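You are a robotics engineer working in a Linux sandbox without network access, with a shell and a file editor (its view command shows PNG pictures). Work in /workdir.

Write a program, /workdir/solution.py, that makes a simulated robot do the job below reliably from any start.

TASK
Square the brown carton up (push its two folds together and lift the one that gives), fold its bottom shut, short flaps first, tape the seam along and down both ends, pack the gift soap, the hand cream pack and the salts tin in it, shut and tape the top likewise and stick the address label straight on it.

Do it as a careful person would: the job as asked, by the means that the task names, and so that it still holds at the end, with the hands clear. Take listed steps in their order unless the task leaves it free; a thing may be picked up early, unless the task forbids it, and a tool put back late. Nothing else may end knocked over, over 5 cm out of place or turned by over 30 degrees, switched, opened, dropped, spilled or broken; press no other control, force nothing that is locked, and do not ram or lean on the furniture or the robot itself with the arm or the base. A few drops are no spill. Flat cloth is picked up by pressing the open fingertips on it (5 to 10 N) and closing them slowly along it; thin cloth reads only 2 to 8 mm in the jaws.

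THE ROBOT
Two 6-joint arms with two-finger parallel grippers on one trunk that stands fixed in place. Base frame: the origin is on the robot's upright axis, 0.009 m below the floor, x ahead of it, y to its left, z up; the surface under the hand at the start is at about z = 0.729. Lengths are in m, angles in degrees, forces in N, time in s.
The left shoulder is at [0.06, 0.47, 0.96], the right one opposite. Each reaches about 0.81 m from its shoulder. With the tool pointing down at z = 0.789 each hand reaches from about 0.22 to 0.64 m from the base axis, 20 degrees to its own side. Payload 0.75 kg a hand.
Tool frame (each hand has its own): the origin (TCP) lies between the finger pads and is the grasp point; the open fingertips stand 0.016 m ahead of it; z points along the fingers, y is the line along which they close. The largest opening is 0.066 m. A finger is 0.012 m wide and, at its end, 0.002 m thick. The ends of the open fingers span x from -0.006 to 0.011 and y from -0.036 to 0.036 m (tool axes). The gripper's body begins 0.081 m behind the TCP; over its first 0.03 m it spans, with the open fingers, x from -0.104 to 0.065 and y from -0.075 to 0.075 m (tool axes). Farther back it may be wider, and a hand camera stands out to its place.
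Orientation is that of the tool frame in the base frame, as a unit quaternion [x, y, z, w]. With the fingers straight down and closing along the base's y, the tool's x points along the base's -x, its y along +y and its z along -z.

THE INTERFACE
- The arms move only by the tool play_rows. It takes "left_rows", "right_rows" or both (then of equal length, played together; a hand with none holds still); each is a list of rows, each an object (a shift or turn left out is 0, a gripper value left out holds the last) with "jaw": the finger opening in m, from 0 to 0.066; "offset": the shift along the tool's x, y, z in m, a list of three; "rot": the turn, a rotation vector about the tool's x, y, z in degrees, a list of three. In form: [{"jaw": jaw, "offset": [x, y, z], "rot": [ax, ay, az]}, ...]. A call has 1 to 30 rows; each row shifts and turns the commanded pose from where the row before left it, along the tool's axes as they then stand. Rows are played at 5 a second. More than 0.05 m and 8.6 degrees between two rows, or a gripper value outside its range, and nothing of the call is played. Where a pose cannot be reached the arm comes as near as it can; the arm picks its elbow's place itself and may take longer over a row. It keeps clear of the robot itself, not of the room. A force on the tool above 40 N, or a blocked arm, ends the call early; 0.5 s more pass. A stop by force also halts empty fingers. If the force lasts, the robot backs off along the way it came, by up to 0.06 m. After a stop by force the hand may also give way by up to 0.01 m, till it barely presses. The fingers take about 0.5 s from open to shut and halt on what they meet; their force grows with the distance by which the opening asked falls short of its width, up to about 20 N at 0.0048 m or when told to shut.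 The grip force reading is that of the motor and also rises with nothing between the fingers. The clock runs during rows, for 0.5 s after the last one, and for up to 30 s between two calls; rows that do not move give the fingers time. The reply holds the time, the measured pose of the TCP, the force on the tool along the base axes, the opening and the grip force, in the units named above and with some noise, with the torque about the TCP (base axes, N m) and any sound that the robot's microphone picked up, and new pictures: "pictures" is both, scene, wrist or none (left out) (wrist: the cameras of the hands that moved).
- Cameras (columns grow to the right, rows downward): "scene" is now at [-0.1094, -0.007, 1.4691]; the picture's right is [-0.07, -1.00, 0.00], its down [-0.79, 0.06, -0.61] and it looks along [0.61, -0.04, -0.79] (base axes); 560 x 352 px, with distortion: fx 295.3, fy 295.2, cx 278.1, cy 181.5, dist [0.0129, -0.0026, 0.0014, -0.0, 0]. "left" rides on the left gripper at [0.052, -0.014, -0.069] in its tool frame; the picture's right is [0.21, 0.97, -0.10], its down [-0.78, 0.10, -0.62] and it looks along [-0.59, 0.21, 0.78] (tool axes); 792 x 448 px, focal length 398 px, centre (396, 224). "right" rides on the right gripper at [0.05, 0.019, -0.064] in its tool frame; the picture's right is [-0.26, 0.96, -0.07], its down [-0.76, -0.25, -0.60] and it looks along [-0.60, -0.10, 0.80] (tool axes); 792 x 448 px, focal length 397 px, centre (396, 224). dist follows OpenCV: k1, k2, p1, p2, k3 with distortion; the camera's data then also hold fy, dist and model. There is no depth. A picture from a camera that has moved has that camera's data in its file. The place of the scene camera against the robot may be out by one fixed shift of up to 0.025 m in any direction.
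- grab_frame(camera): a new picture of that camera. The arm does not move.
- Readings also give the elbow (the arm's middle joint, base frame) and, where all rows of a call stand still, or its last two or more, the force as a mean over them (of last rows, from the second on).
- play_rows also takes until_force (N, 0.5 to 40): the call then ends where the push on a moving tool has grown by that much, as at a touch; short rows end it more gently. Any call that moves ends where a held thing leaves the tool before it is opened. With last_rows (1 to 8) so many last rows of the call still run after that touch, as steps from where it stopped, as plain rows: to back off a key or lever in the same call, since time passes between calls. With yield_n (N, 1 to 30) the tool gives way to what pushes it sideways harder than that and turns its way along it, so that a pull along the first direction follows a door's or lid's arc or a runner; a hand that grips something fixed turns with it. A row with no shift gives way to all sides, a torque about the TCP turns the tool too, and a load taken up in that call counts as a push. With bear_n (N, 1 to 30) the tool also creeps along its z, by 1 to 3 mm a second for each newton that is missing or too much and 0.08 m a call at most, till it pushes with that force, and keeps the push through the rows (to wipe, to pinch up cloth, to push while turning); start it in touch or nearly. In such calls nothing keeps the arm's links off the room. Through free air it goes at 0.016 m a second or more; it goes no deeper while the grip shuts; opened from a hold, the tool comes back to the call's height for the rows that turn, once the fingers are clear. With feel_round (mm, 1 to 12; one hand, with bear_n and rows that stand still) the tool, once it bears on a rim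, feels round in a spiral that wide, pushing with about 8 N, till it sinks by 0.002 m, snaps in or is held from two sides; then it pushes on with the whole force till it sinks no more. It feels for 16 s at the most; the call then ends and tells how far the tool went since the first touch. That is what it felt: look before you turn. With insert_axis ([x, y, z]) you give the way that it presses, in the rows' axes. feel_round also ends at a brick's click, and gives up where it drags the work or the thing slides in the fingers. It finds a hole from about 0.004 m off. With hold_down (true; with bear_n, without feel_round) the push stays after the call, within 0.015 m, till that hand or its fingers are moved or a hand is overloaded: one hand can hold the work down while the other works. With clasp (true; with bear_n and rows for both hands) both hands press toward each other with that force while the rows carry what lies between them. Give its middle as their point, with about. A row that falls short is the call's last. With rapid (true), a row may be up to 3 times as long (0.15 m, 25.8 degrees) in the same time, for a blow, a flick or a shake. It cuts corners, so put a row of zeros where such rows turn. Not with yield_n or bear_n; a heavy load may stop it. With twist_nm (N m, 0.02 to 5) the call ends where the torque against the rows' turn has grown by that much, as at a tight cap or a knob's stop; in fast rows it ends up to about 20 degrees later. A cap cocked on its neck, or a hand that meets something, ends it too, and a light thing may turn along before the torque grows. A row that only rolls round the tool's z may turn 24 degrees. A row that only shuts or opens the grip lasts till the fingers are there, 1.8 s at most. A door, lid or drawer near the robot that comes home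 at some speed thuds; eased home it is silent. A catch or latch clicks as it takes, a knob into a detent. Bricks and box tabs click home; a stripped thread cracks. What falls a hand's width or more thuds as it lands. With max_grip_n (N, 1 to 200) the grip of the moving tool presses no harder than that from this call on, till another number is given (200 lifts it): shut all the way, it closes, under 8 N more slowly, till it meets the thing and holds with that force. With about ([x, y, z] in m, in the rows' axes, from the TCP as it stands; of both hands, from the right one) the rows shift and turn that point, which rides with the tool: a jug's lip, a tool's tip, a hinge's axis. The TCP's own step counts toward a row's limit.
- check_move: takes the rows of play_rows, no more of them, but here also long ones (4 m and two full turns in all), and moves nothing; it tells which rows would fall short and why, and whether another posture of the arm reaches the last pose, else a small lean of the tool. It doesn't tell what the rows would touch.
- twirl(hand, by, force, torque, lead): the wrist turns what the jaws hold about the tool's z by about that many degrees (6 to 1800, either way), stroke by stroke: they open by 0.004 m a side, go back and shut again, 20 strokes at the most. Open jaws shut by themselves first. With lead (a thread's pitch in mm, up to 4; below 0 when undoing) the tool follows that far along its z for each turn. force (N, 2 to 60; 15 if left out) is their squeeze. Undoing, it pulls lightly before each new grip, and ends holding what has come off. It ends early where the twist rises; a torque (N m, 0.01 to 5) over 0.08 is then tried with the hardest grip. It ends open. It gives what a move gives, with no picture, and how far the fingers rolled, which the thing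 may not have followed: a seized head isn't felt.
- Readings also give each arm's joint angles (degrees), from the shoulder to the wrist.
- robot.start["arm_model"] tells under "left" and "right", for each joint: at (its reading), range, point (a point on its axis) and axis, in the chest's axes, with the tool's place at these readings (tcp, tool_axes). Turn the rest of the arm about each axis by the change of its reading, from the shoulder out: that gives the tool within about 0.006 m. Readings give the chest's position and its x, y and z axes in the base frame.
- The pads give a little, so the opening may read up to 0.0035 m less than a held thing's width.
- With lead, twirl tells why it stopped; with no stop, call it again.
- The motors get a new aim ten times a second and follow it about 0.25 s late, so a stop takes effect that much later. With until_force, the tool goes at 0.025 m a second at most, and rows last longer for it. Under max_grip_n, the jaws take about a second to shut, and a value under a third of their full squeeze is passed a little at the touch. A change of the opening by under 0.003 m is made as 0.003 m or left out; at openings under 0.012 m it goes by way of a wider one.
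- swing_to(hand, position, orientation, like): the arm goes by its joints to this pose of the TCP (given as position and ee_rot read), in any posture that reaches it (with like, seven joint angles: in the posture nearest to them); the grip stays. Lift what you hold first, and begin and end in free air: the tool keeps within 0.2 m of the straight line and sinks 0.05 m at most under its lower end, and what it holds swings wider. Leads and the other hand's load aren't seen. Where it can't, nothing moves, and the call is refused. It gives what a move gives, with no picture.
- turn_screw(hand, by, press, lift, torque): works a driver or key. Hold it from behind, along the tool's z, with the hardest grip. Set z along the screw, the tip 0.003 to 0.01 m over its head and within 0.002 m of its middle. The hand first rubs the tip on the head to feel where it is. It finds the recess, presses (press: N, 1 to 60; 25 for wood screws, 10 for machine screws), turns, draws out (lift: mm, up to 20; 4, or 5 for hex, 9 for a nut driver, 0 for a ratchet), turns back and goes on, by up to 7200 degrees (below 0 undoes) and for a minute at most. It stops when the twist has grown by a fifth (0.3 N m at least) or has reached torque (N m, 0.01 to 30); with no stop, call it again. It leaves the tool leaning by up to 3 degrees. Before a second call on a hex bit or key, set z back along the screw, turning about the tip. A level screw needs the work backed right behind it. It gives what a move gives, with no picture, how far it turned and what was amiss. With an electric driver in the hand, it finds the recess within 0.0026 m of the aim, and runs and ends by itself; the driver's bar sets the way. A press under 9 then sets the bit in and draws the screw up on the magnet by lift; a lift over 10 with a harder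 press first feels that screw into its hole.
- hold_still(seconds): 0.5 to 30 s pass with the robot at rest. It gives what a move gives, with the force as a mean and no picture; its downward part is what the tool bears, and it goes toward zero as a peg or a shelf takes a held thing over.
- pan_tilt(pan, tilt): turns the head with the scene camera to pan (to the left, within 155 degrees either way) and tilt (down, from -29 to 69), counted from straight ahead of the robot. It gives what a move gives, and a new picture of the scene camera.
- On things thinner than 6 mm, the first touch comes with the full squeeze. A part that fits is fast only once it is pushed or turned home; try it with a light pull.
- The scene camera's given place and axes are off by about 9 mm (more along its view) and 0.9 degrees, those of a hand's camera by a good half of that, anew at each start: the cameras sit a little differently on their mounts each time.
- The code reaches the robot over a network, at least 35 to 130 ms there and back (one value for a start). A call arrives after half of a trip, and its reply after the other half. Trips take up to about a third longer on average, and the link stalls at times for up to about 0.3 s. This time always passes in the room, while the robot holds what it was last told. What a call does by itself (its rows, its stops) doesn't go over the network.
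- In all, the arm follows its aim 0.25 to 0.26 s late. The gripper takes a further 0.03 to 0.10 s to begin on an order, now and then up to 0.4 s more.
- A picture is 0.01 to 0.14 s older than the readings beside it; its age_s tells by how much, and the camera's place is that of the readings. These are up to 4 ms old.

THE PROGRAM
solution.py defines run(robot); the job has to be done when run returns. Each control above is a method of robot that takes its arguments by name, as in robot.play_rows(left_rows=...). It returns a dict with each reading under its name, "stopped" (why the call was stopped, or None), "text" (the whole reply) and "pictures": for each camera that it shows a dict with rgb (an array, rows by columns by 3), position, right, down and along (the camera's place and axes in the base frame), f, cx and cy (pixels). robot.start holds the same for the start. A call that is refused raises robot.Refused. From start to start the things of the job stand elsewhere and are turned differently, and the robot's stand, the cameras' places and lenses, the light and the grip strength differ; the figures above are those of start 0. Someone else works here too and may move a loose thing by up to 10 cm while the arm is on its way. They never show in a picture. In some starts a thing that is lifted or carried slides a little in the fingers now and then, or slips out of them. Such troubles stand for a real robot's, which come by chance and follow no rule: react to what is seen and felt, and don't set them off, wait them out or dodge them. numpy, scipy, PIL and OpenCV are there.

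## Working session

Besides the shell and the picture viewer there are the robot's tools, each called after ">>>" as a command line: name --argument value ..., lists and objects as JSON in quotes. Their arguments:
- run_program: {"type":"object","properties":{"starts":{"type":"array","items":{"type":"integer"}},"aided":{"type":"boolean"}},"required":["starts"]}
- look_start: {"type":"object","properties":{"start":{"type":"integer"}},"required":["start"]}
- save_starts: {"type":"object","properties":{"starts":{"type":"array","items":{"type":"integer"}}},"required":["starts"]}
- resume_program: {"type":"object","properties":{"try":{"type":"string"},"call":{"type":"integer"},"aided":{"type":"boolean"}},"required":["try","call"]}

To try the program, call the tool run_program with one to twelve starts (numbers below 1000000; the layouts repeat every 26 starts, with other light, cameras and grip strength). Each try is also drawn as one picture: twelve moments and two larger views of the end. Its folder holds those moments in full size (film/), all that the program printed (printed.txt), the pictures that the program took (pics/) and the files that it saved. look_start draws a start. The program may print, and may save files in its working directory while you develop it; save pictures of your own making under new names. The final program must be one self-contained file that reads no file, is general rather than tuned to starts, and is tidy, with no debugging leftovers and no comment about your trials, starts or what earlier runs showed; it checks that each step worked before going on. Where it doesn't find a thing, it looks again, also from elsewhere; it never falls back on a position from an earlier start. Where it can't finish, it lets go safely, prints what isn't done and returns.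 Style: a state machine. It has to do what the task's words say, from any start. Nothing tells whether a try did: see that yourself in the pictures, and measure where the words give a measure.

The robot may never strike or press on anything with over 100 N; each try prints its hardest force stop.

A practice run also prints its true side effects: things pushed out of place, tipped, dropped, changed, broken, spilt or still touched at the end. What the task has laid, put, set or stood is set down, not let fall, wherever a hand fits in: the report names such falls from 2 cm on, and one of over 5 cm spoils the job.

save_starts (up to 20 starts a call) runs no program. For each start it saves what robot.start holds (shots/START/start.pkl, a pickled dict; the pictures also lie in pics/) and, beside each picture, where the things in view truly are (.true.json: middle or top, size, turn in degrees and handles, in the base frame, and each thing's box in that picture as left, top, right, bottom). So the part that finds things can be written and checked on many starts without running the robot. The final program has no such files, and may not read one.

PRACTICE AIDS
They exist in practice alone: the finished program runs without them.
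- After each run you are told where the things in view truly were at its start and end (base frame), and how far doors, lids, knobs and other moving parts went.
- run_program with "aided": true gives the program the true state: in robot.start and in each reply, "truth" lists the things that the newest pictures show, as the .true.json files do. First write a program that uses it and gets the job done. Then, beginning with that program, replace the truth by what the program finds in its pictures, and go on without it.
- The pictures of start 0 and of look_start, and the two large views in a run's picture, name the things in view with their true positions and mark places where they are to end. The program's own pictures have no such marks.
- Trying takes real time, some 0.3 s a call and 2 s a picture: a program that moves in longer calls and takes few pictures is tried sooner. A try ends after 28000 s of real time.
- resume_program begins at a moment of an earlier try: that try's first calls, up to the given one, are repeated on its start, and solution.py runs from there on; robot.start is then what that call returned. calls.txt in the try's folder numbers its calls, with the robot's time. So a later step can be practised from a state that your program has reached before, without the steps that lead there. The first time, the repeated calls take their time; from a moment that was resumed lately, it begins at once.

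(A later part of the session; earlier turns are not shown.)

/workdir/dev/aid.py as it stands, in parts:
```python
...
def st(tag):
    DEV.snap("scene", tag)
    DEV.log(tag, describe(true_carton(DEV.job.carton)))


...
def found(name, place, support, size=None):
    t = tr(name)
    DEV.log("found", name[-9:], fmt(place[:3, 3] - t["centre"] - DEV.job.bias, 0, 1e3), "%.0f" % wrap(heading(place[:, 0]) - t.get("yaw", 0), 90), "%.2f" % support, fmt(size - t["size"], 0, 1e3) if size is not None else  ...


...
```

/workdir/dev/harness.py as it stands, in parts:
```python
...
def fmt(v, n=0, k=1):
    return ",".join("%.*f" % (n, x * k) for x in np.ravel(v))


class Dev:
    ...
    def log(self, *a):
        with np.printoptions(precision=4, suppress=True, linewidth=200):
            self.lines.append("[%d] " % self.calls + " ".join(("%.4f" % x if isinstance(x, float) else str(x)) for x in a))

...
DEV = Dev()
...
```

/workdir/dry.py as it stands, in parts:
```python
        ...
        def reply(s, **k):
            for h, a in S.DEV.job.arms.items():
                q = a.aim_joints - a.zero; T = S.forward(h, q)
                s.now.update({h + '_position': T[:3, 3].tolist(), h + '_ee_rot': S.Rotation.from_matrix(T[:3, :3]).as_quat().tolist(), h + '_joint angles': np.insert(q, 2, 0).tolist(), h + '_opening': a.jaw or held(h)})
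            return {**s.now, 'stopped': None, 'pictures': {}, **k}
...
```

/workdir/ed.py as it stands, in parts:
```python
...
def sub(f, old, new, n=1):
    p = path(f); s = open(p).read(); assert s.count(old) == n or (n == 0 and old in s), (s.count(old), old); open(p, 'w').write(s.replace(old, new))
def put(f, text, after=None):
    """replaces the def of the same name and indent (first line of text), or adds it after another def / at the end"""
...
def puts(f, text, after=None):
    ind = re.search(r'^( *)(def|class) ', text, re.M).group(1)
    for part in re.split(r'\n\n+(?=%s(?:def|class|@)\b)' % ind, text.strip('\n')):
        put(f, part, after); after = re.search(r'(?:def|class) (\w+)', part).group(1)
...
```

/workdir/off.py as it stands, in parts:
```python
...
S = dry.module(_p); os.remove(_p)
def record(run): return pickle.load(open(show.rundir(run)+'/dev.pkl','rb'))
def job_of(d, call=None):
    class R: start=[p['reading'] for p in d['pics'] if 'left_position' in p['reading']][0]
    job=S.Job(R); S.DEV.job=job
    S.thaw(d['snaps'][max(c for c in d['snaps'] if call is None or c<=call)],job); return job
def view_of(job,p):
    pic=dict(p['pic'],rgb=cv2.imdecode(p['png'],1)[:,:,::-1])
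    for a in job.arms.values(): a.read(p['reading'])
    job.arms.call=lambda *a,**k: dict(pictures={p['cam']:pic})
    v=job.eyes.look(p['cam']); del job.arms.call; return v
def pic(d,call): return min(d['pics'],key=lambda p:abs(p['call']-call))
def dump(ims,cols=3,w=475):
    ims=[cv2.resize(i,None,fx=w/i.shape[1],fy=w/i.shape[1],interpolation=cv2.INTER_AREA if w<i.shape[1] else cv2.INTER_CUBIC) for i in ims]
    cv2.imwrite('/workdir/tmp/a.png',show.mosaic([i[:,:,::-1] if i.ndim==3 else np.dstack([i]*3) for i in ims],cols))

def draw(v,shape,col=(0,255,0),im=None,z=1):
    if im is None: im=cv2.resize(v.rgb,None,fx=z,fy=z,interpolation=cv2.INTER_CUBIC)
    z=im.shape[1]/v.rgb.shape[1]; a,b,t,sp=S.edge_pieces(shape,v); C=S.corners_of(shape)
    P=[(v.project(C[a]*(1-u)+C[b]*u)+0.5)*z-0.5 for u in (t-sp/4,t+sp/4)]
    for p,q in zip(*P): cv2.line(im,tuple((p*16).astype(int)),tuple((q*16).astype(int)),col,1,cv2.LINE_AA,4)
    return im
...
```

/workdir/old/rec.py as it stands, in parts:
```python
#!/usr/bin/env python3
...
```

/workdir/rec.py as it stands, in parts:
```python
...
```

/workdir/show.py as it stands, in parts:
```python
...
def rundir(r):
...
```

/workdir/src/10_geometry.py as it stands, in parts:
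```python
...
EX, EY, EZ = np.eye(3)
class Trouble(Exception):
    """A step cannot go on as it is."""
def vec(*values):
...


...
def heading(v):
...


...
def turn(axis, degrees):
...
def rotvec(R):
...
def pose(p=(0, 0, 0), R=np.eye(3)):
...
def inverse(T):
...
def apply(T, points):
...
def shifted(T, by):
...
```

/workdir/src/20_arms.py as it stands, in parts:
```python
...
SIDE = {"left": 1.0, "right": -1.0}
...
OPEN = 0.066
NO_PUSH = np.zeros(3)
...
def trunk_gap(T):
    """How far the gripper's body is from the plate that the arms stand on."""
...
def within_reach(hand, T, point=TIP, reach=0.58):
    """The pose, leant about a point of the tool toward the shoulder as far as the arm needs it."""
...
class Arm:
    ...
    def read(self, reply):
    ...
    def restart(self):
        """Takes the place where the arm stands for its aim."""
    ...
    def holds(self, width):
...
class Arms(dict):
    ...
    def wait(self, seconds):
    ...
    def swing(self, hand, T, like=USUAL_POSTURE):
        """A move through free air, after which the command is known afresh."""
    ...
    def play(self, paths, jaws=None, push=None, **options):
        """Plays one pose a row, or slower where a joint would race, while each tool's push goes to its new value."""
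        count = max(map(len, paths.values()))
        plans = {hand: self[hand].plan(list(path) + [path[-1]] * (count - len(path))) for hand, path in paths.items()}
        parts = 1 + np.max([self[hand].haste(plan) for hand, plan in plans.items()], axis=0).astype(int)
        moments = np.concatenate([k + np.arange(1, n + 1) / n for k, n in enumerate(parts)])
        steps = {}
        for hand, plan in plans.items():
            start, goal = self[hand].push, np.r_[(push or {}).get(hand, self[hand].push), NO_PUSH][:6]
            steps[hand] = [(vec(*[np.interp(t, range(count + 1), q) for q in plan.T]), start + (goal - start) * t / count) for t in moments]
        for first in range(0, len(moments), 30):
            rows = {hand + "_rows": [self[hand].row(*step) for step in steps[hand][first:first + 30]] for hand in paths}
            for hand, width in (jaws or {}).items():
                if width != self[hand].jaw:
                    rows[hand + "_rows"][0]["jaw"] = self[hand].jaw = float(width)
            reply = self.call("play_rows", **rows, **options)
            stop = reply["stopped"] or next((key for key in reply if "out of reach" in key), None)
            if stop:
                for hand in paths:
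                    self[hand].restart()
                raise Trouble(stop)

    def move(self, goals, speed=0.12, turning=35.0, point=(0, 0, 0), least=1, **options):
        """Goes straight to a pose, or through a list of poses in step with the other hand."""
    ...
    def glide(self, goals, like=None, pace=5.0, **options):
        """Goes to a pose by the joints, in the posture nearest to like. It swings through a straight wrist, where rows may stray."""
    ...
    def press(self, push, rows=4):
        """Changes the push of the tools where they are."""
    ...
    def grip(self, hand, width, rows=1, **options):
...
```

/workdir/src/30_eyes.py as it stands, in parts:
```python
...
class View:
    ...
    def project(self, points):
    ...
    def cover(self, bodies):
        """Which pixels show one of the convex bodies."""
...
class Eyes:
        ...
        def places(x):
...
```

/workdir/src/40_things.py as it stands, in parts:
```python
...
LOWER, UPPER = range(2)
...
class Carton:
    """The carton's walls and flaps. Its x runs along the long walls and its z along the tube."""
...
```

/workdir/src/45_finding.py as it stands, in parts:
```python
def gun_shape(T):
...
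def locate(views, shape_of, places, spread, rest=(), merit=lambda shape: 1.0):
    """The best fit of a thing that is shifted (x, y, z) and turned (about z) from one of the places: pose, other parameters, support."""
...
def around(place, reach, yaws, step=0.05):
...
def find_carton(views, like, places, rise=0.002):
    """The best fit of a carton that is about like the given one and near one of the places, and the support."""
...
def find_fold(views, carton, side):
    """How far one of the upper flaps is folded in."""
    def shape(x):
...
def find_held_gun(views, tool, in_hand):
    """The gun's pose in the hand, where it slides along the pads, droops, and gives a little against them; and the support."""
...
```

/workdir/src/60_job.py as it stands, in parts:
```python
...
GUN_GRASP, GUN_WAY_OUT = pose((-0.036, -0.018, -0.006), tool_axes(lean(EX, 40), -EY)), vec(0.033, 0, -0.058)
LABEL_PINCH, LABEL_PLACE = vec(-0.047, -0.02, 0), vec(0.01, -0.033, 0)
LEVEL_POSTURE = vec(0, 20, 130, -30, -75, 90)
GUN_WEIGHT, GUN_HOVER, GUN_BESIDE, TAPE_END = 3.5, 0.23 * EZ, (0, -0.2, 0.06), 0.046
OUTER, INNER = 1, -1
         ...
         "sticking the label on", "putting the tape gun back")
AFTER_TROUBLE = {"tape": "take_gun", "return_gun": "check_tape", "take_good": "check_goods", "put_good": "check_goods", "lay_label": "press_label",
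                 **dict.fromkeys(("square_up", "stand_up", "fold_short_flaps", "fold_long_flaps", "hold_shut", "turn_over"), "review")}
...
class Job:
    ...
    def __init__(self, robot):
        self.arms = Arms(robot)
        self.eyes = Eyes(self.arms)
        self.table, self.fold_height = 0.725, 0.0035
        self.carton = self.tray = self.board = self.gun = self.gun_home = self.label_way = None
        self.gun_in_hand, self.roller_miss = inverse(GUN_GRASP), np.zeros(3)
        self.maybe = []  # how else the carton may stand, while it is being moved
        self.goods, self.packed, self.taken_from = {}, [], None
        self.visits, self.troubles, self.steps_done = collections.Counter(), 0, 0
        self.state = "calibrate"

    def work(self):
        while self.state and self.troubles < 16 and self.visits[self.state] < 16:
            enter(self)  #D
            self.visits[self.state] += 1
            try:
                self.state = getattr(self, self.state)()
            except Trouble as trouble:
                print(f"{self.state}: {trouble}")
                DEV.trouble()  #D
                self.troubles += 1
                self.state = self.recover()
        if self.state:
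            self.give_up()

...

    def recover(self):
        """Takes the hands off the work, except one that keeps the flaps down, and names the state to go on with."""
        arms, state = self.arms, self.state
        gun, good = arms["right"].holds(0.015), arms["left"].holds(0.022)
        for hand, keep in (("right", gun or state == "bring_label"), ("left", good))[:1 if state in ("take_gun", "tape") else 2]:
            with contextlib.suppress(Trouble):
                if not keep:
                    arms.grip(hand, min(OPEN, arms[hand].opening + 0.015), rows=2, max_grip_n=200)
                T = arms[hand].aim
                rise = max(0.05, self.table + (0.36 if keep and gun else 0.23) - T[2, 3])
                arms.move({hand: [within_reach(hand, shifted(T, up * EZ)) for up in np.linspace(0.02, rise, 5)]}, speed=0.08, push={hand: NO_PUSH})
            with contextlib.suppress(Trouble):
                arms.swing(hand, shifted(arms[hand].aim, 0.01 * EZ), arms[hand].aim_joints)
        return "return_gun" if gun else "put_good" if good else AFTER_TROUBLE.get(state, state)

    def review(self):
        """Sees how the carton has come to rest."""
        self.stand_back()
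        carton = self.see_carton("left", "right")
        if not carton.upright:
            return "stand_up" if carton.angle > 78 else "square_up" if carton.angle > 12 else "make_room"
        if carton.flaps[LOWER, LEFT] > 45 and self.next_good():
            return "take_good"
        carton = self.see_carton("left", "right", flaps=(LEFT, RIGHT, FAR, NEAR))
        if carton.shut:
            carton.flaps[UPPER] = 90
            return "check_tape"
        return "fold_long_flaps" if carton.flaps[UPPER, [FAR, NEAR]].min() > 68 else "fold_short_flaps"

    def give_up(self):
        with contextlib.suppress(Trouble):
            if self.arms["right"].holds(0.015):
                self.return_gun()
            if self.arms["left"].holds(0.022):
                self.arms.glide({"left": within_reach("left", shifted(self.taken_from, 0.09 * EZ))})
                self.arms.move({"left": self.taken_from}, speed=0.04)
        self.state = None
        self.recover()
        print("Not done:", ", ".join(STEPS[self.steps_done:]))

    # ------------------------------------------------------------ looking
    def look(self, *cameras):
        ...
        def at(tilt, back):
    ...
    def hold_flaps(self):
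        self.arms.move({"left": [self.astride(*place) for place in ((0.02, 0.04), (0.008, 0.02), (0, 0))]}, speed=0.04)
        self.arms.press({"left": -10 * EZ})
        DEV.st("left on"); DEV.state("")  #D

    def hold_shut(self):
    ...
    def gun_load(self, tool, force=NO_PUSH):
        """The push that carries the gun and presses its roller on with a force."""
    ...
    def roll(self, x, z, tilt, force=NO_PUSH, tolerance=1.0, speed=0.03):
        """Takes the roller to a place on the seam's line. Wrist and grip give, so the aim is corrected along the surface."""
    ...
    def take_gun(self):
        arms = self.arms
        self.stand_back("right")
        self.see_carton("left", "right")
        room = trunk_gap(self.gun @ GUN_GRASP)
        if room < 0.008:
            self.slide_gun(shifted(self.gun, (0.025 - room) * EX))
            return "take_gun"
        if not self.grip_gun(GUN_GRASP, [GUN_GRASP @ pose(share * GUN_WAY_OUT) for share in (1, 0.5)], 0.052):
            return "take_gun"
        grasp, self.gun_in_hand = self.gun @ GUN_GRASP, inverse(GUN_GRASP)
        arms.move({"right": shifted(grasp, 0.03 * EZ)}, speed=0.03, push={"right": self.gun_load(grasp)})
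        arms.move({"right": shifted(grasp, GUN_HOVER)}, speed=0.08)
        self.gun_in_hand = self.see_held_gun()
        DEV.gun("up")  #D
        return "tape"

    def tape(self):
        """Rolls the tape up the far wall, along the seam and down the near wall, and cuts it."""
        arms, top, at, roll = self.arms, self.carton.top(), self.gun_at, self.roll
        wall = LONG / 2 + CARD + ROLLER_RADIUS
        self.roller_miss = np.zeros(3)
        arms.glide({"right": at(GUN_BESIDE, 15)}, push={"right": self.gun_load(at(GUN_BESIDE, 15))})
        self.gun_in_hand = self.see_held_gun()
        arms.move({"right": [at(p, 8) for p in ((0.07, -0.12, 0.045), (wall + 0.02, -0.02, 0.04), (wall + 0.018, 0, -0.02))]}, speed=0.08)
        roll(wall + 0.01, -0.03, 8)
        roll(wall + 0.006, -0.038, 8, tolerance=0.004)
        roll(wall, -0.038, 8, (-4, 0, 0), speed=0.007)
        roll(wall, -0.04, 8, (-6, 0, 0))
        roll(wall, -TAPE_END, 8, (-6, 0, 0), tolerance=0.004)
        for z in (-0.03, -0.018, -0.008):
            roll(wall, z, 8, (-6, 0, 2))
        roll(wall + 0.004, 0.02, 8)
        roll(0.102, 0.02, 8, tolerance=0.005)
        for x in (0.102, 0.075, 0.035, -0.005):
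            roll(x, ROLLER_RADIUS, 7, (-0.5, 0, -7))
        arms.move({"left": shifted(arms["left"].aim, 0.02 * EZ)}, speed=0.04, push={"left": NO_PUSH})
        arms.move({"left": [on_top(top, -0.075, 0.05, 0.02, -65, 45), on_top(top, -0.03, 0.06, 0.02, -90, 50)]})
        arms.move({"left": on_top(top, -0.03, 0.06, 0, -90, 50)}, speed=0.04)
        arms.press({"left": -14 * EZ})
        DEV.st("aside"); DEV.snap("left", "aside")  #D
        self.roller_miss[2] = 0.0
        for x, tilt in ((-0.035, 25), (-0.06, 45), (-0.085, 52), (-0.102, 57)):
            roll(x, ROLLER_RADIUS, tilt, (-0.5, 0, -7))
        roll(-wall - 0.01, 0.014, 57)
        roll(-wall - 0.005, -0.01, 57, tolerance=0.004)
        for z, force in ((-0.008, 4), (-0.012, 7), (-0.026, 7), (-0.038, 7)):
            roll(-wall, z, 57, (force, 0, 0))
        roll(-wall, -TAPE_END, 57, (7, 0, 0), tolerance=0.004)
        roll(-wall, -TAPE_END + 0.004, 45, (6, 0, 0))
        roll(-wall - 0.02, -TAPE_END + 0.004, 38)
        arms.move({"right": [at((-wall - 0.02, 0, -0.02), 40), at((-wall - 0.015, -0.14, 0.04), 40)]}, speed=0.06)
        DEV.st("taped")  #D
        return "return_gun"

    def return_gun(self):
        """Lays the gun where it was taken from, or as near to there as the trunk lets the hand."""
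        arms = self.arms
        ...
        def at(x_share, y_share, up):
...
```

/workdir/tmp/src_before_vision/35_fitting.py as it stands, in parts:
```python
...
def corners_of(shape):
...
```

View /workdir/tmp/a.png

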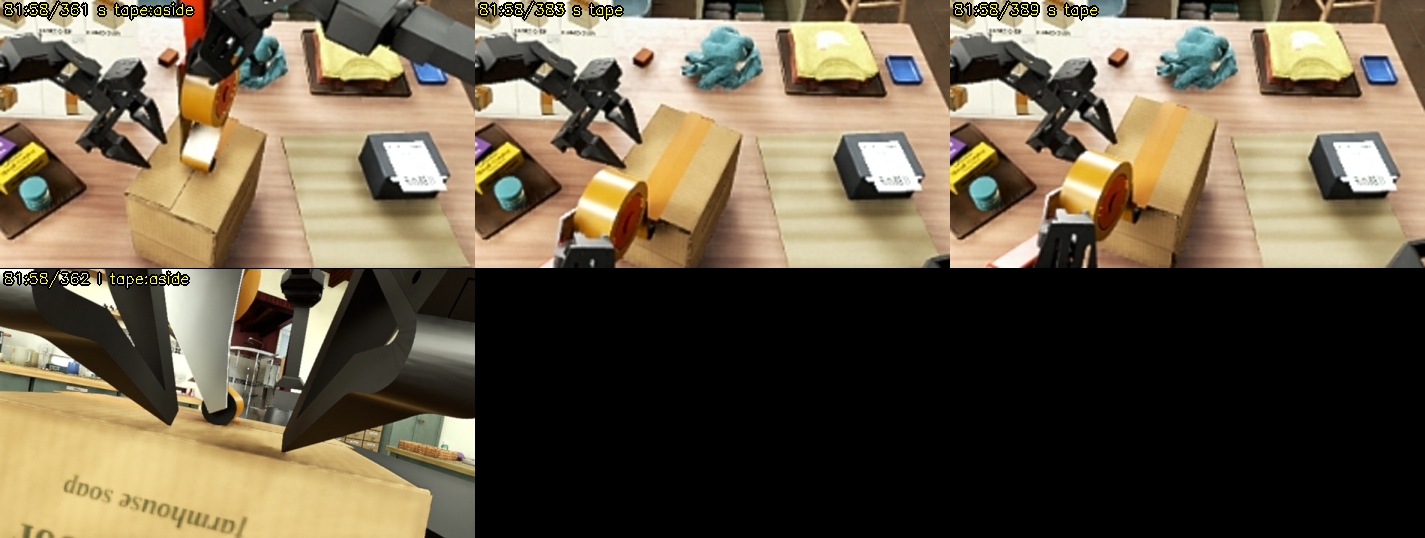

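```bash
cd /workdir && ./rec.py 81:55 l 637 646 | cut -c1-100; ./rec.py 81:55 l 670 673 | cut -c1-100; ./rec.py 81:58 l 259 263 | cut -c1-100;  ./rec.py 79:42 l 401 408 | cut -c1-100; ./lg 81:58 170 . | awk '$1>221 && $1<306' | grep -v seen | head -40 | cut -c1-70 | tr '\n' ';'
```

```text
637 l p 317,21,847 e 2,1,2 q 56,25,108,44,16,-58 F 2,0,13 ff 0,0,-10 j 54.7  
640 l p 318,21,847 e 2,1,2 q 56,25,108,44,16,-58 F 4,0,11 ff 0,0,-10 j 54.7  
643 l p 318,21,847 e 2,1,2 q 56,25,108,44,16,-58 F -0,0,2 ff 0,0,-10 j 54.7  
644 l p 318,21,847 e 2,1,2 q 56,25,108,44,16,-58 F 0,0,2 ff 0,0,-10 j 54.7  
645 l p 318,21,847 e 2,1,2 q 56,25,108,44,16,-58 F -0,-0,1 ff 0,0,-10 j 54.9  
646 l p 318,21,847 e 2,1,2 q 56,25,108,44,16,-58 F -0,-1,2 ff 0,0,-10 j 54.9  
670 l p 318,21,847 e 2,1,2 q 56,25,108,44,16,-59 F -1,2,3 ff 0,0,-10 j 54.9  
671 l p 318,21,847 e 2,1,2 q 56,25,108,44,16,-58 F 1,-0,0 ff 0,0,-10 j 54.9  
672 l p 318,21,847 e 2,1,2 q 56,25,108,44,16,-58 F 0,0,-1 ff 0,0,-10 j 54.9  
673 l p 318,21,847 e 2,1,2 q 56,25,108,44,16,-58 F 0,0,1 ff 0,0,-10 j 54.9  
259 l p 327,19,923 e 3,1,1 q 55,17,102,27,28,-41 F 1,1,13 ff 0,0,-10 j 54.5  
260 l p 327,19,923 e 3,1,1 q 55,17,102,27,28,-41 F 1,-0,12 ff 0,0,-10 j 54.5  
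261 l p 327,18,924 e 4,0,2 q 55,17,102,27,28,-41 F -3,3,-0 ff 0,0,-10 j 54.5  
262 l p 327,18,924 e 4,0,2 q 55,17,102,27,28,-41 F -3,4,0 ff 0,0,-10 j 54.5  
263 l p 327,18,924 e 4,0,2 q 55,17,102,27,28,-41 F -3,4,1 ff 0,0,-10 j 54.5  
401 l p 397,112,968 e 2,-0,-3 q 29,24,88,53,73,-104 F 12,-7,-5 ff 0,0,0 j 65.7  
402 l p 397,112,968 e 2,-0,-3 q 29,24,88,53,73,-104 F 11,-7,-4 ff 0,0,0 j 65.7  
403 l p 397,112,968 e 2,-0,-3 q 29,24,88,53,73,-104 F 11,-8,-4 ff 0,0,0 j 65.7  
404 l p 397,112,968 e 2,-0,-3 q 29,24,88,53,73,-104 F 12,-6,-5 ff 0,0,0 j 65.7  
405 l p 397,112,968 e 2,-0,-3 q 29,24,88,53,73,-104 F 13,-8,-4 ff 0,0,0 j 65.7  
406 l p 397,112,968 e 2,-0,-3 q 29,24,88,53,73,-104 F 11,-8,-4 ff 0,0,0 j 65.7  
407 l p 397,112,968 e 2,-0,-3 q 29,24,88,53,73,-104 F 11,-7,-5 ff 0,0,0 j 65.7  
408 l p 396,113,1017 e 1,1,-4 q 29,21,83,51,78,-98 F 2,-2,-8 ff 0,0,0 j 65.7  
222 == take_gun t=345;229 found  tape gun 5,3,-4 -2 0.86 ;230 == take_gun t=357;237 found  tape gun 5,2,-4 -2 0.85 ;240 found  tape gun 3,1,-2 1 0.86 ;243 found  tape gun 3,-0,-1 2 0.86 ;244 == take_gun t=374;251 found  tape gun 5,-1,-3 3 0.78 ;254 found  tape gun 4,-1,-2 3 0.83 ;257 found  tape gun 3,-1,-1 2 0.86 ;258  r p 431,-302,758 e 0.3,-2.3,1.4 r -0,-0,0 F -5,-2,7 j51.8;261 STOPPED stopped in row 6 (right hand): the held thing left the too;261 TROUBLE take_gun:1494 move:340 play:325 Trouble('stopped in row 6 ;264 == take_gun t=399;271 found  tape gun 4,5,-2 -1 0.80 ;272 == take_gun t=410;279 found  tape gun 4,2,-4 -0 0.85 ;282 found  tape gun 4,2,-3 1 0.79 ;285 found  tape gun 3,-0,-1 2 0.82 ;286 == take_gun t=428;294 found  tape gun 4,2,-3 1 0.83 ;297 found  tape gun 3,-0,-1 3 0.84 ;300 found  tape gun 3,-0,-1 3 0.83 ;301  r p 417,-329,757 e -2.7,4.0,0.6 r -0,-0,1 F -6,-0,9 j51.5;
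```

```bash
cd /workdir && ./df gun_shape find_gun find_held_gun locate; ./py - <<'E'
from off import *
d=record('81:58'); ims=[]; f=S.fmt
for c in (236,239,242):
    job=job_of(d,c); p=pic(d,c); v=view_of(job,p); t=p['truth']['red tape gun']
    G=S.pose(t['centre']+job.bias,S.turn(S.EZ,t['yaw'])); E=job_of(d,c+2).gun
    im=draw(v,S.gun_shape(G)); ims.append(draw(v,S.gun_shape(E),(0,0,255),im)); print(t['centre'],t['yaw'],t.get('tilt'),t['handles'],f(S.apply(E,S.HANDLE),0,1e3),f(job.bias,1,1e3))
dump(ims)
E
```

```text
def gun_shape(T):
    angles = np.radians(np.add.outer((0, 90, 180, 270), (10, 45, 80)).ravel())
    outward = np.c_[0 * angles, np.cos(angles), np.sin(angles)]
    section = HANDLE + np.sign(outward) * (HANDLE_SIZE / 2 - HANDLE_ROUNDING) + HANDLE_ROUNDING * outward
    return [apply(T, [section + end * HANDLE_SIZE * EX for end in (-0.5, 0.5)]), drum(T, ROLLER, ROLLER_RADIUS, (-0.0243, 0.0262), 12),
            drum(T, ROLL, ROLL_RADIUS, (-0.0234, 0.0248)), drum(T, ROLL, 0.0375, (0.02, 0.025)), drum(T, ROLL, 0.0142, (0.02, 0.0285), 12)]
def find_gun(views, table):
    handles = patches(views, [view.tint(*HUE["gun"]) for view in views], HANDLE_SIZE, vec(0.42, -0.3, table + 0.035), (0.55, 0.6), 4)
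    return locate(views, gun_shape, [T @ pose(R=turn(EZ, yaw)) @ pose(-HANDLE) for T in handles for yaw in (0, 180)], (0.012, 0.012, 0.002, 4))
def find_held_gun(views, tool, in_hand):
    """The gun's pose in the hand, where it slides along the pads, droops, and gives a little against them; and the support."""
    grip, before = GUN_GRASP[:3, 3], GUN_GRASP @ in_hand
    held = lambda x: inverse(GUN_GRASP) @ placed(grip + x[:3], spin(x[3:]), grip)
    fit = lambda guess: fit_shape(views, lambda x: gun_shape(tool @ held(x)), guess, (0.0025, 0.001, 0.0025, 1, 2.5, 3.5), (1, 0.35, 0.12, 0.04))
    best = fit(np.r_[apply(before, grip) - grip, rotvec(before[:3, :3])] * (1, 0.5, 1, 0.5, 1, 0.7))
    if best[1] < 0.55:
        best = max(best, *[fit((x, 0, 0, 0, droop, 0)) for x in (-0.006, 0.002, 0.01, 0.018) for droop in (0, 8, 16)], key=lambda found: found[1])
    return held(best[0]), best[1]
def locate(views, shape_of, places, spread, rest=(), merit=lambda shape: 1.0):
    """The best fit of a thing that is shifted (x, y, z) and turned (about z) from one of the places: pose, other parameters, support."""
    best = np.eye(4), vec(*rest), 0.0
    for place in places:
        moved = lambda x: pose(place[:3, 3] + x[:3], turn(EZ, x[3]) @ place[:3, :3])
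        shape = lambda x: shape_of(moved(x), *x[4:])
        x, support = fit_shape(views, shape, (0, 0, 0, 0, *rest), spread)
        best = max(best, (moved(x), x[4:], support * merit(shape(x))), key=lambda fit: fit[2])
    return best
[0.46, -0.279, 0.76] 4.0 0 [[0.368, -0.302, 0.76]] 380,-296,759 1.0,2.1,3.7
[0.46, -0.279, 0.76] 4.0 0 [[0.368, -0.302, 0.76]] 379,-301,762 1.0,2.1,3.7
[0.46, -0.279, 0.76] 4.0 0 [[0.368, -0.302, 0.76]] 379,-304,763 1.0,2.1,3.7
```

View /workdir/tmp/a.png

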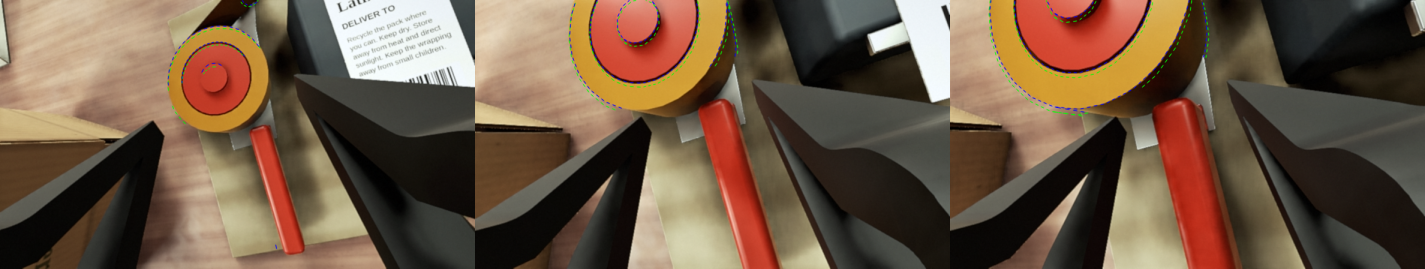

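```bash
cd /workdir && ./df look; ./py - <<'E'
from off import *
ims=[]
for run,c in (('81:58',236),('81:58',242),('81:59',588)):
    d=record(run); job=job_of(d,c); p=[q for q in d['pics'] if q['cam']=='right' and q['call']<=c+1][-1]; v=view_of(job,p)
    im=v.rgb.copy(); im[v.hidden>0,2]=200; ims.append(draw(v,S.gun_shape(job_of(d,c+2).gun),im=im))
dump(ims)
E
./df edge_pieces
```

```text
    def look(self, camera):
        picture = self.arms.call("grab_frame", camera=camera)["pictures"][camera]
        view = View(camera, picture, self.arms[camera].read_joints if camera in SIDE else None)
        self.place(view)
        view.hidden = view.cover([part for hand, arm in self.arms.items() for part in arm.parts()[:2 if hand == camera else None]])
        return view
    def look(self, *cameras):
        return [self.eyes.look(camera) for camera in cameras]
def edge_pieces(shape, view, length=12):
    """Cuts the shape's edges into pieces of so many pixels. Gives those in sight: two corner numbers, the share between them, its span."""
    eye, edges, first = view.place[:3, 3], [], 0
    for prism in shape:
        n, (normals, offsets) = prism.shape[1], faces(prism)
        k, front = np.arange(n), (normals @ eye > offsets)[:n]
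        rim = np.c_[k, (k + 1) % n]
        edges.append(first + np.vstack([rim, rim + n, np.c_[k, k + n][(n == 4) | (front != np.roll(front, 1))]]))
        first += 2 * n
    edges, corners = np.vstack(edges), corners_of(shape)
    ends = corners[edges]
    size, pixels = (np.linalg.norm(pair[:, 1] - pair[:, 0], axis=1) for pair in (ends, view.project(ends)))
    counts = np.minimum(np.ceil(pixels / length), 16).astype(int) * ((size > 0.0045) | (pixels > 8))
    a, b = np.repeat(edges, counts, 0).T
    span = 1 / np.repeat(counts, counts)[:, None]
    share = (np.arange(len(a)) - np.repeat(np.cumsum(counts) - counts, counts) + 0.5)[:, None] * span
    points = corners[a] * (1 - share) + corners[b] * share
    seen = view.shows(points) & ~behind(shape, eye, points)
    return a[seen], b[seen], share[seen], span[seen]
```

View /workdir/tmp/a.png

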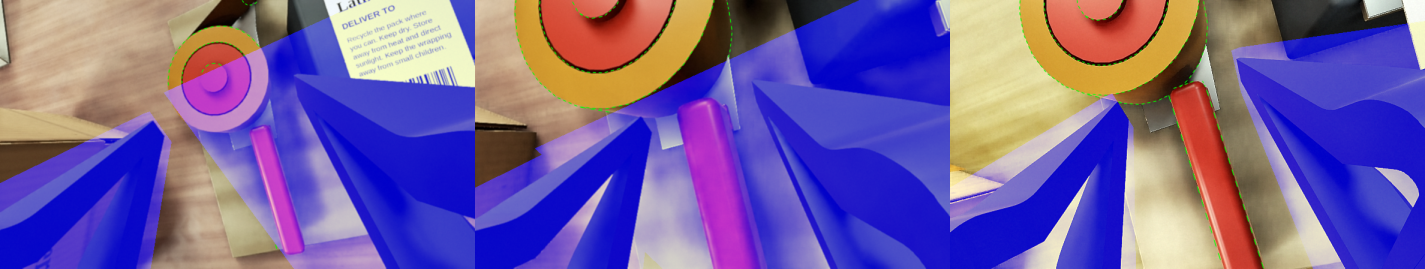

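```bash
cd /workdir && ./df cover project shows; ./py - <<'E'
from off import *
for run in ('81:58','81:59','81:65','81:53','81:60','79:42'):
    job=job_of(record(run),100); print(run,[S.fmt(job.eyes.on_tool[h][:3,3],0,1e3)+' '+S.fmt(job.eyes.on_tool[h][:3,2],2) for h in S.SIDE])
E
```

```text
    def cover(self, bodies):
        """Which pixels show one of the convex bodies."""
        mask = np.zeros(self.rgb.shape[:2], np.uint8)
        for body in bodies:
            if apply(inverse(self.place), body)[:, 2].max() > 0.02:
                cv2.fillConvexPoly(mask, cv2.convexHull(np.round(self.project(body)).astype(np.int32)), 1)
        return mask
    def project(self, points):
        seen = apply(inverse(self.place), points) @ self.lens.T
        return seen[..., :2] / np.maximum(seen[..., 2:], 0.01)
    def shows(self, points):
        """Which points are in the picture and not behind the robot."""
        pixels = self.project(points).astype(np.float32)
        hidden = cv2.remap(self.hidden, pixels[None], None, cv2.INTER_NEAREST, borderValue=1)[0]
        return (hidden == 0) & (apply(inverse(self.place), points)[:, 2] > 0.02)
81:58 ['60,-12,-77 -0.62,0.10,0.77', '43,22,-61 -0.57,-0.21,0.79']
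81:59 ['48,-6,-68 -0.58,0.12,0.81', '49,15,-71 -0.61,-0.16,0.77']
81:65 ['50,-11,-65 -0.53,0.19,0.83', '51,20,-69 -0.57,-0.09,0.81']
81:53 ['47,-18,-59 -0.59,0.11,0.80', '46,12,-63 -0.61,-0.21,0.76']
81:60 ['50,-14,-59 -0.57,0.10,0.82', '47,11,-68 -0.57,-0.20,0.80']
79:42 ['51,-11,-67 -0.63,0.16,0.76', '57,11,-78 -0.58,-0.21,0.79']
```

```bash
cd /workdir && ./lg 81:15 170 . | tail -9 | cut -c1-170; c=$(./lg 81:15 100 STOPPED | head -1 | cut -d' ' -f1); ./rec.py 81:15 l $((c-3)) $((c+6)) | cut -c1-110; for r in runs/07[79]_* runs/081_*; do grep -h ' roller ' $r/log.txt | awk -v r=${r#runs/0} '{for(i=1;i<=NF;i++) if($i=="err"){s=$(i+2); if($2=="up") u=u" "s; if(s<0.55) l=l" "s}} END{printf "%s up%s low%s; ", r, u, substr(l,1,40)}'; done | sed 's/_start/:/g'
```

```text
522 found ream pack 2,0,-1 -0 0.84 1,1,-1
526 settle l p 504,309,810 e -0.7,0.0,-0.9 r 0,0,-0 F 0,-1,3 j65.5
527 shift -0.2,-0.1,-0.0 0.92
530 salts shut hand 3,-1,17 box -18,323 foot 4 tilt 0 j49.8
531 STOPPED stopped in row 6 (left hand): the held thing left the tool; the commanded pose is now the measured one
531 TROUBLE take_good:1650 move:340 play:325 Trouble('stopped in row 6 (left hand): the held thing left the tool; the commanded pose is now the measured one')
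536 == put_good t=716
539 seen 383,2,784 y-24 t0 a88 err 1,-0,-1 -0,0,2 0.79
539 TROUBLE put_good:1669 check_held:1656 Trouble('the salts tin has slipped out of the fingers')
528 l p 503,309,776 e -1,0,-0 q 10,55,64,25,87,-139 F -15,3,5 ff 0,0,0 j 65.5  
529 l p 505,308,775 e 0,-0,-1 q 10,55,64,25,87,-140 F -14,2,3 ff 0,0,0 j 49.8  
531 l p 503,307,864 e -1,-1,-2 q 10,47,62,26,97,-135 F -6,0,0 ff 0,0,1 j 30.4  
532 l p 503,307,864 e 0,0,0 q 10,47,62,26,97,-135 F -5,1,1 ff 0,0,0 j 15.5  
533 l p 503,307,864 e 0,0,0 q 10,47,62,26,97,-135 F -5,1,1 ff 0,0,0 j 0.0  
534 l p 504,307,864 e 0,0,0 q 10,47,62,26,97,-135 F -4,1,1 ff 0,0,0 j 0.0  
535 l p 503,307,962 e -0,-0,-1 q 10,42,52,27,110,-129 F 2,-1,-8 ff 0,0,0 j 0.0  
536 l p 503,307,970 e -1,-0,-3 q 10,42,51,28,112,-127 F 5,-1,-6 ff 0,0,0 j 0.0  
537 l p 368,220,1001 e 0,-0,-1 q 26,21,80,28,101,-127 F 16,-6,2 ff 0,0,0 j 0.0  
77:0 up 0.77 0.63 low; 77:11 up 0.85 0.79 low; 77:4 up 0.65 0.64 low; 79:31 up 0.79 0.79 low; 79:35 up 0.74 0.79 low; 79:38 up 0.79 0.56 low; 79:41 up 0.76 0.77 low; 79:42 up 0.66 low; 79:46 up 0.77 0.76 low; 79:49 up 0.80 low; 79:50 up 0.79 0.81 low; 81:15 up 0.78 low; 81:20 up 0.80 0.78 0.74 low; 81:53 up 0.58 0.58 low; 81:54 up 0.73 0.74 low; 81:55 up 0.77 0.78 low; 81:58 up 0.65 0.42 low 0.42 0.41 0.46 0.47 0.43 0.45 0.43 0.43; 81:59 up 0.78 0.76 low; 81:60 up 0.80 0.76 low; 81:62 up 0.61 0.73 low; 81:65 up 0.43 0.77 low 0.43 0.39 0.40 0.42 0.45 0.45 0.49 0.49; 
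```

```bash
cd /workdir && ./lg 81:65 150 ' roller ' | head -26 | awk 'NR%4==1' | sed 's/miss [^ ]* //'; for r in 81:53 79:38 81:62; do ./lg $r 150 'up roller' ; done; ./py - <<'E'
from off import *
import re
ims=[]
for run,k in (('81:65',0),('81:58',1),('81:53',0)):
    d=record(run); c=int(re.findall(r'\[(\d+)\] up roller',open(show.rundir(run)+'/log.txt').read())[k])
    job=job_of(d,c); p=[q for q in d['pics'] if q['cam']=='right' and q['call']<=c][-1]; v=view_of(job,p); v.hidden[:]=0
    ims.append(draw(v,S.gun_shape(job.arms['right'].pose@job.gun_in_hand)))
dump(ims)
E
```

```text
242 up roller 298,-311,-16 slip -3,-1,-22 -0,0,-1 err 3,4,-25 0.43 j21.7 
258 132,-38,8 f0,0 roller 130,-1,-42 slip -1,1,-21 -0,1,-1 err 5,34,8 0.45 j21.7 
270 126,-40,8 f-6,0 roller 126,-3,-36 slip -1,-0,-22 0,-0,3 err -0,11,3 0.49 j21.8 r
282 126,-8,8 f-6,2 roller 124,-7,-10 slip -1,-1,-22 0,-1,3 err -8,1,4 0.55 j22.0 
294 102,12,7 f-0,-7 roller 95,-2,15 slip -1,0,-22 0,-1,1 err 1,-0,-1 0.76 j21.7 r
312 -35,12,25 f-0,-7 roller -38,-0,14 slip -1,-1,-23 0,-1,1 err 3,-0,-1 0.73 j21.7 rr
324 -136,14,57 f0,0 roller -147,-1,11 slip 0,0,-24 0,-1,-1 err 3,0,2 0.78 j21.7 
239 up roller 312,-228,8 slip 0,-0,4 -0,0,-0 err -0,2,-3 0.58 j21.8 
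609 up roller 314,-227,81 slip -0,1,4 -0,0,-1 err -1,1,-3 0.58 j21.8 snap
246 up roller 309,-245,-30 slip 2,-1,-1 -2,12,-0 err -1,1,-1 0.79 j21.8 
614 up roller 344,-257,51 slip 2,-2,2 -2,11,0 err 3,1,15 0.56 j21.8 
237 up roller 364,-247,-24 slip 2,0,1 -2,11,1 err 0,-3,3 0.61 j21.8 
587 up roller 378,-253,55 slip 4,0,4 -2,9,1 err -2,-3,-2 0.73 j21.8 
```

View /workdir/tmp/a.png

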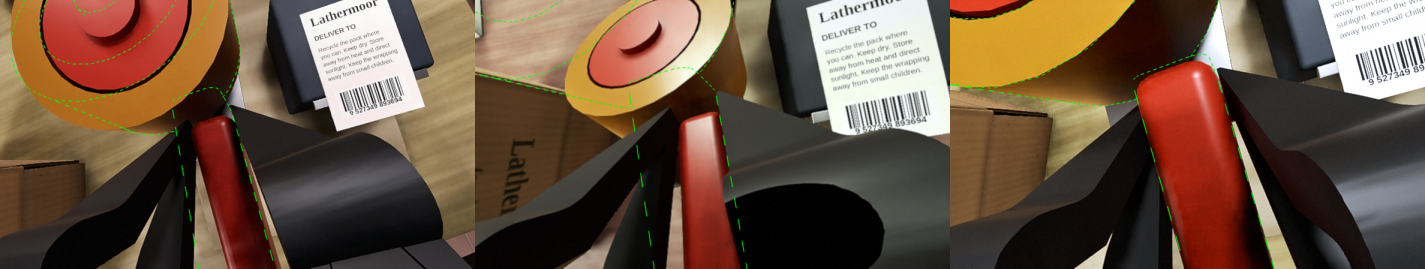

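```bash
cd /workdir && ./py - <<'E'
from ed import *
put(30,'''    def cover(self, bodies):
        """Which pixels show one of the convex bodies."""
        mask = np.zeros(self.rgb.shape[:2], np.uint8)
        for body in bodies:
            depth = apply(inverse(self.place), body)[:, 2:] - 0.012
            ahead = depth[:, 0] > 0
            if ahead.any():
                share = depth[ahead, None] / (depth[ahead, None] - depth[~ahead])
                corners = np.vstack([body[ahead], *(body[ahead, None] * (1 - share) + body[~ahead] * share)])
                cv2.fillConvexPoly(mask, cv2.convexHull(np.round(self.project(corners)).astype(np.int32)), 1)
        return mask
''')
sub(45,'''        best = max(best, *[fit((x, 0, 0, 0, droop, 0)) for x in (-0.006, 0.002, 0.01, 0.018) for droop in (0, 8, 16)], key=lambda found: found[1])
''','''        guesses = itertools.product((-0.01, 0, 0.01), [0], (0, -0.011, -0.022, -0.032), [0], (0, 11, 23), [0])
        best = max(best, *map(fit, guesses), key=lambda found: found[1])
''')
sub(20,'''                for hand in paths:
                    self[hand].restart()''','''                for hand in SIDE if reply["stopped"] else paths:
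                    self[hand].restart()''')
puts(60,'''    def recover(self):
        """Takes the hands off the work, except one that keeps the flaps down, and names the state to go on with."""
        arms, state = self.arms, self.state
        arms.wait(1.5)
        gun, good = arms["right"].holds(0.015), arms["left"].holds(0.022)
        for hand, keep in (("right", gun or state == "bring_label"), ("left", good))[:1 if self.flaps_held else 2]:
            with contextlib.suppress(Trouble):
                if not keep:
                    arms.grip(hand, min(OPEN, arms[hand].opening + 0.015), rows=2, max_grip_n=200)
                T = arms[hand].aim
                rise = max(0.05, self.table + (0.36 if keep and state == "tape" else 0.23) - T[2, 3])
                arms.move({hand: [within_reach(hand, shifted(T, up * EZ)) for up in np.linspace(0.02, rise, 5)]}, speed=0.08, push={hand: NO_PUSH})
            with contextlib.suppress(Trouble):
                arms.swing(hand, shifted(arms[hand].aim, 0.01 * EZ), arms[hand].aim_joints)
        return "return_gun" if gun else "put_good" if good else AFTER_TROUBLE.get(state, state)

    def see_carton(self, *hands, flaps=()):
        views = self.look(*hands, "scene")
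        likely = [carton.resting_on(self.table) for carton in [self.carton] + self.maybe]
        best = lambda places: max((find_carton(views, like, places(like.place)) for like in likely), key=lambda fit: fit[1])
        carton, support = best(lambda place: [place])
        if support < 0.58:
            carton, support = best(lambda place: around(place, 0.11, (-12, 0, 12)))
        if support < 0.45:
            raise Trouble("the carton is not as it should be")
        for side in flaps:
            carton.flaps[UPPER, side] = find_fold(views, carton, side)
        self.carton, self.maybe = carton, []
        DEV.carton(support)  #D
        return carton

    def see_held_gun(self):
        views = self.look("right", "scene")
        for view in views:
            view.hidden[:] = 0
        held, support = find_held_gun(views, self.arms["right"].pose, self.gun_in_hand)
        DEV.keep["held"] = held, support  #D
        if support < 0.47:
            raise Trouble("the tape gun is not in the hand as it should be")
        return held

    def return_gun(self):
        """Lays the gun where it was taken from, or as near to there as the trunk lets the hand."""
        arms, arm_height = self.arms, lambda: (self.arms["right"].pose - self.arms["right"].aim)[2, 3]
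        if arms["right"].holds(0.015):
            down = self.gun_home @ inverse(self.gun_in_hand)
            arms.glide({"right": shifted(down, GUN_HOVER)}, push={"right": self.gun_load(down)})
            with contextlib.suppress(Trouble):
                self.gun_in_hand = self.see_held_gun()
            shortfall = max(0.0, 0.018 - trunk_gap(self.gun_home @ inverse(self.gun_in_hand)))
            self.gun = shifted(self.gun_home, shortfall * EX)
            for up in (0.08, 0.055, 0.035, 0.017, 0.0):
                down = shifted(self.gun @ inverse(self.gun_in_hand), up * EZ)
                arms.move({"right": down}, speed=max(0.03, up))
                DEV.log("down %.0f" % (1e3 * arm_height()))  #D
                if arm_height() > 0.01:
                    break
            arms.press({"right": NO_PUSH})
            arms.grip("right", 0.05, rows=2)
            arms.move({"right": [down @ pose(GUN_WAY_OUT), shifted(down, GUN_HOVER)]}, speed=0.08)
        return "take_gun" if self.flaps_held else "check_tape"
''')
put(40,'''    def resting_on(self, height):
        return Carton(shifted(self.place, (height - corners_of(self.shape())[:, 2].min()) * EZ), self.angle, self.flaps)
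''','sheared')
sub(60,'''        self.state = None
        self.recover()''','''        self.state, self.flaps_held = None, False
        self.recover()''')
sub(60,'''        self.maybe = []  # how else the carton may stand, while it is being moved
''','''        self.maybe = []  # how else the carton may stand, while it is being moved
        self.flaps_held = False
''')
sub(60,'''        self.arms.press({"left": -10 * EZ})
''','''        self.arms.press({"left": -10 * EZ})
        self.flaps_held = True
''')
sub(60,'''        self.roller_miss = np.zeros(3)
        arms.glide''','''        self.roller_miss = np.zeros(3)
        arms.press({"left": -10 * EZ})
        arms.glide''')
sub(60,'''        DEV.gun("up")  #D
''','''        DEV.gun("up")  #D
        if (inverse(self.gun_in_hand) - GUN_GRASP)[2, 3] > 0.012:
            raise Trouble("the tape gun has slid to the fingertips")
''')
sub(60,'''        DEV.st("taped")  #D
''','''        DEV.st("taped")  #D
        self.flaps_held = False
        arms.move({"left": shifted(arms["left"].aim, vec(0, 0.05, 0.06))}, speed=0.08, push={"left": NO_PUSH}, jaws={"left": OPEN})
        arms.move({"right": at(GUN_BESIDE, 15)})
''')
sub(60,'(0, -0.2, 0.06), 0.046','(0, -0.2, 0.06), 0.041')
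sub(60,'''        roll(wall + 0.01, -0.03, 8)
        roll(wall + 0.006, -0.038, 8, tolerance=0.004)
        roll(wall, -0.038, 8, (-4, 0, 0), speed=0.007)
        roll(wall, -0.04, 8, (-6, 0, 0))
''','''        roll(wall + 0.01, -0.026, 8)
        roll(wall + 0.006, -0.032, 8, tolerance=0.004)
        roll(wall, -0.032, 8, (-4, 0, 0), speed=0.007)
        roll(wall, -0.034, 8, (-6, 0, 0))
''')
sub(60,'for z in (-0.03, -0.018, -0.008):','for z in (-0.028, -0.018, -0.008):')
sub(60,'(-0.026, 7), (-0.038, 7))','(-0.024, 7), (-0.035, 7))')
sub(60,'vec(0.01, -0.033, 0)','vec(0.01, -0.03, 0)')
sub(60,'self.visits[self.state] < 16','self.visits[self.state] < 24')
E
./df find_carton tidy_up; ./py - <<'E'
from off import *
import re,time
for run,k in (('81:65',0),('81:58',1),('81:53',0),('79:38',1)):
    d=record(run); c=int(re.findall(r'\[(\d+)\] up roller',open(show.rundir(run)+'/log.txt').read())[k])
    job=job_of(d,c); vs=[view_of(job,[q for q in d['pics'] if q['cam']==cam and q['call']<=c][-1]) for cam in ('right','scene')]
    for v in vs: v.hidden[:]=0
    t=time.time(); H,s=S.find_held_gun(vs,job.arms['right'].pose,S.inverse(S.GUN_GRASP)); print(run,'%.2f'%s,S.fmt((S.inverse(H)-S.GUN_GRASP)[:3,3],0,1e3),S.fmt(S.rotvec((S.GUN_GRASP@H)[:3,:3])),'%.1fs'%(time.time()-t))
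d=record('81:58')
for c in (237,240,243):
    job=job_of(d,c); vs=[view_of(job,pic(d,k)) for k in (c-1,c)]; P,_,s=S.locate(vs,S.gun_shape,[job.gun],(0.006,0.006,0.001,2)); t=pic(d,c)['truth']['red tape gun']
    print(S.fmt(P[:3,3]-t['centre']-job.bias,1,1e3),'%.1f %.2f'%(S.heading(P[:,0])-t['yaw'],s))
E
```

```text
def find_carton(views, like, places, rise=0.002):
    """The best fit of a carton that is about like the given one and near one of the places, and the support."""
    carton = lambda place, angle, *flaps: Carton(place, angle, (like.flaps[LOWER], flaps))
    give = 0.1 if like.angle < 3 else 4
    spread = 0.014, 0.014, rise, 4, give, *[0.1 if like.shut else give] * 4
    place, rest, support = locate(views, lambda *x: carton(*x).shape(), places, spread, (like.angle, *like.flaps[UPPER]))
    return carton(place, *rest), support
    def tidy_up(self):
        self.stand_back()
        if self.gun_home is not None and np.linalg.norm((self.gun - self.gun_home)[:3, 3]) > 0.02:
            self.slide_gun(self.gun_home)
            return "tidy_up"
        return None
81:65 0.83 1,0,23 -0,-0,0 2.3s
81:58 0.73 -1,-1,26 0,27,-0 2.1s
81:53 0.58 -1,0,-2 -0,1,1 0.1s
79:38 0.56 -3,-0,1 -1,5,-1 0.1s
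3.2,1.0,-2.6 -0.2 0.84
3.4,0.9,-2.0 0.2 0.83
3.0,0.8,-1.3 0.3 0.83
```

```bash
cd /workdir && ./py - <<'E'
from ed import *
sub(45,'''    if best[1] < 0.55:
        guesses = itertools.product((-0.01, 0, 0.01), [0], (0, -0.011, -0.022, -0.032), [0], (0, 11, 23), [0])
        best = max(best, *map(fit, guesses), key=lambda found: found[1])
''','''    if best[1] < 0.62:
        guesses = itertools.product((-0.01, 0, 0.01), [0], (0, -0.011, -0.022, -0.032), [0], (0, 11, 23), [0])
        other = max(map(fit, guesses), key=lambda found: found[1])
        best = other if other[1] > best[1] + 0.05 else best
''')
sub(60,'''            arms.grip("right", 0.05, rows=2)
            arms.move({"right": [down @''','''            arms.grip("right", 0.05, rows=2)
            if shortfall < 0.015:
                self.gun_home = None
            arms.move({"right": [down @''')
sub(60,''' "return_gun": "check_tape",''','')
E
./mk.py aid && ./py dry.py | cut -c1-160 | tail -30
```

```text
dry 4 419 None stand_up r platform 6(2)@35;
dry 5 419 None stand_up r platform 3(2)@35;
dry 7 419 None stand_up r platform 7(2)@35;
dry 9 416 None stand_up r platform 6(2)@35;
dry 11 419 None take_good l lim 214:8,22,112,3,57,-170; stand_up r platform 6(2)@35;
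dry 12 418 None stand_up r platform 5(2)@35;
dry 15 417 None take_good l lim 198:2,36,103,6,65,-170;
dry 16 417 None take_good l lim 193:20,21,105,-2,64,170; take_gun r platform 2(3)@96;
dry 17 421 None stand_up r platform 6(2)@35;
dry 20 420 None stand_up r platform 3(2)@35;
dry 22 418 None stand_up r platform 3(2)@35;
dry 23 435 None stand_up r platform 5(2)@35; return_gun r platform 6(3)@155; take_gun r platform 6(3)@296; take_label r platform 2(4)@363; tidy_up r gun -4(1)@4
dry 24 419 None make_room l lim 7:40,66,39,8,70,24;
```

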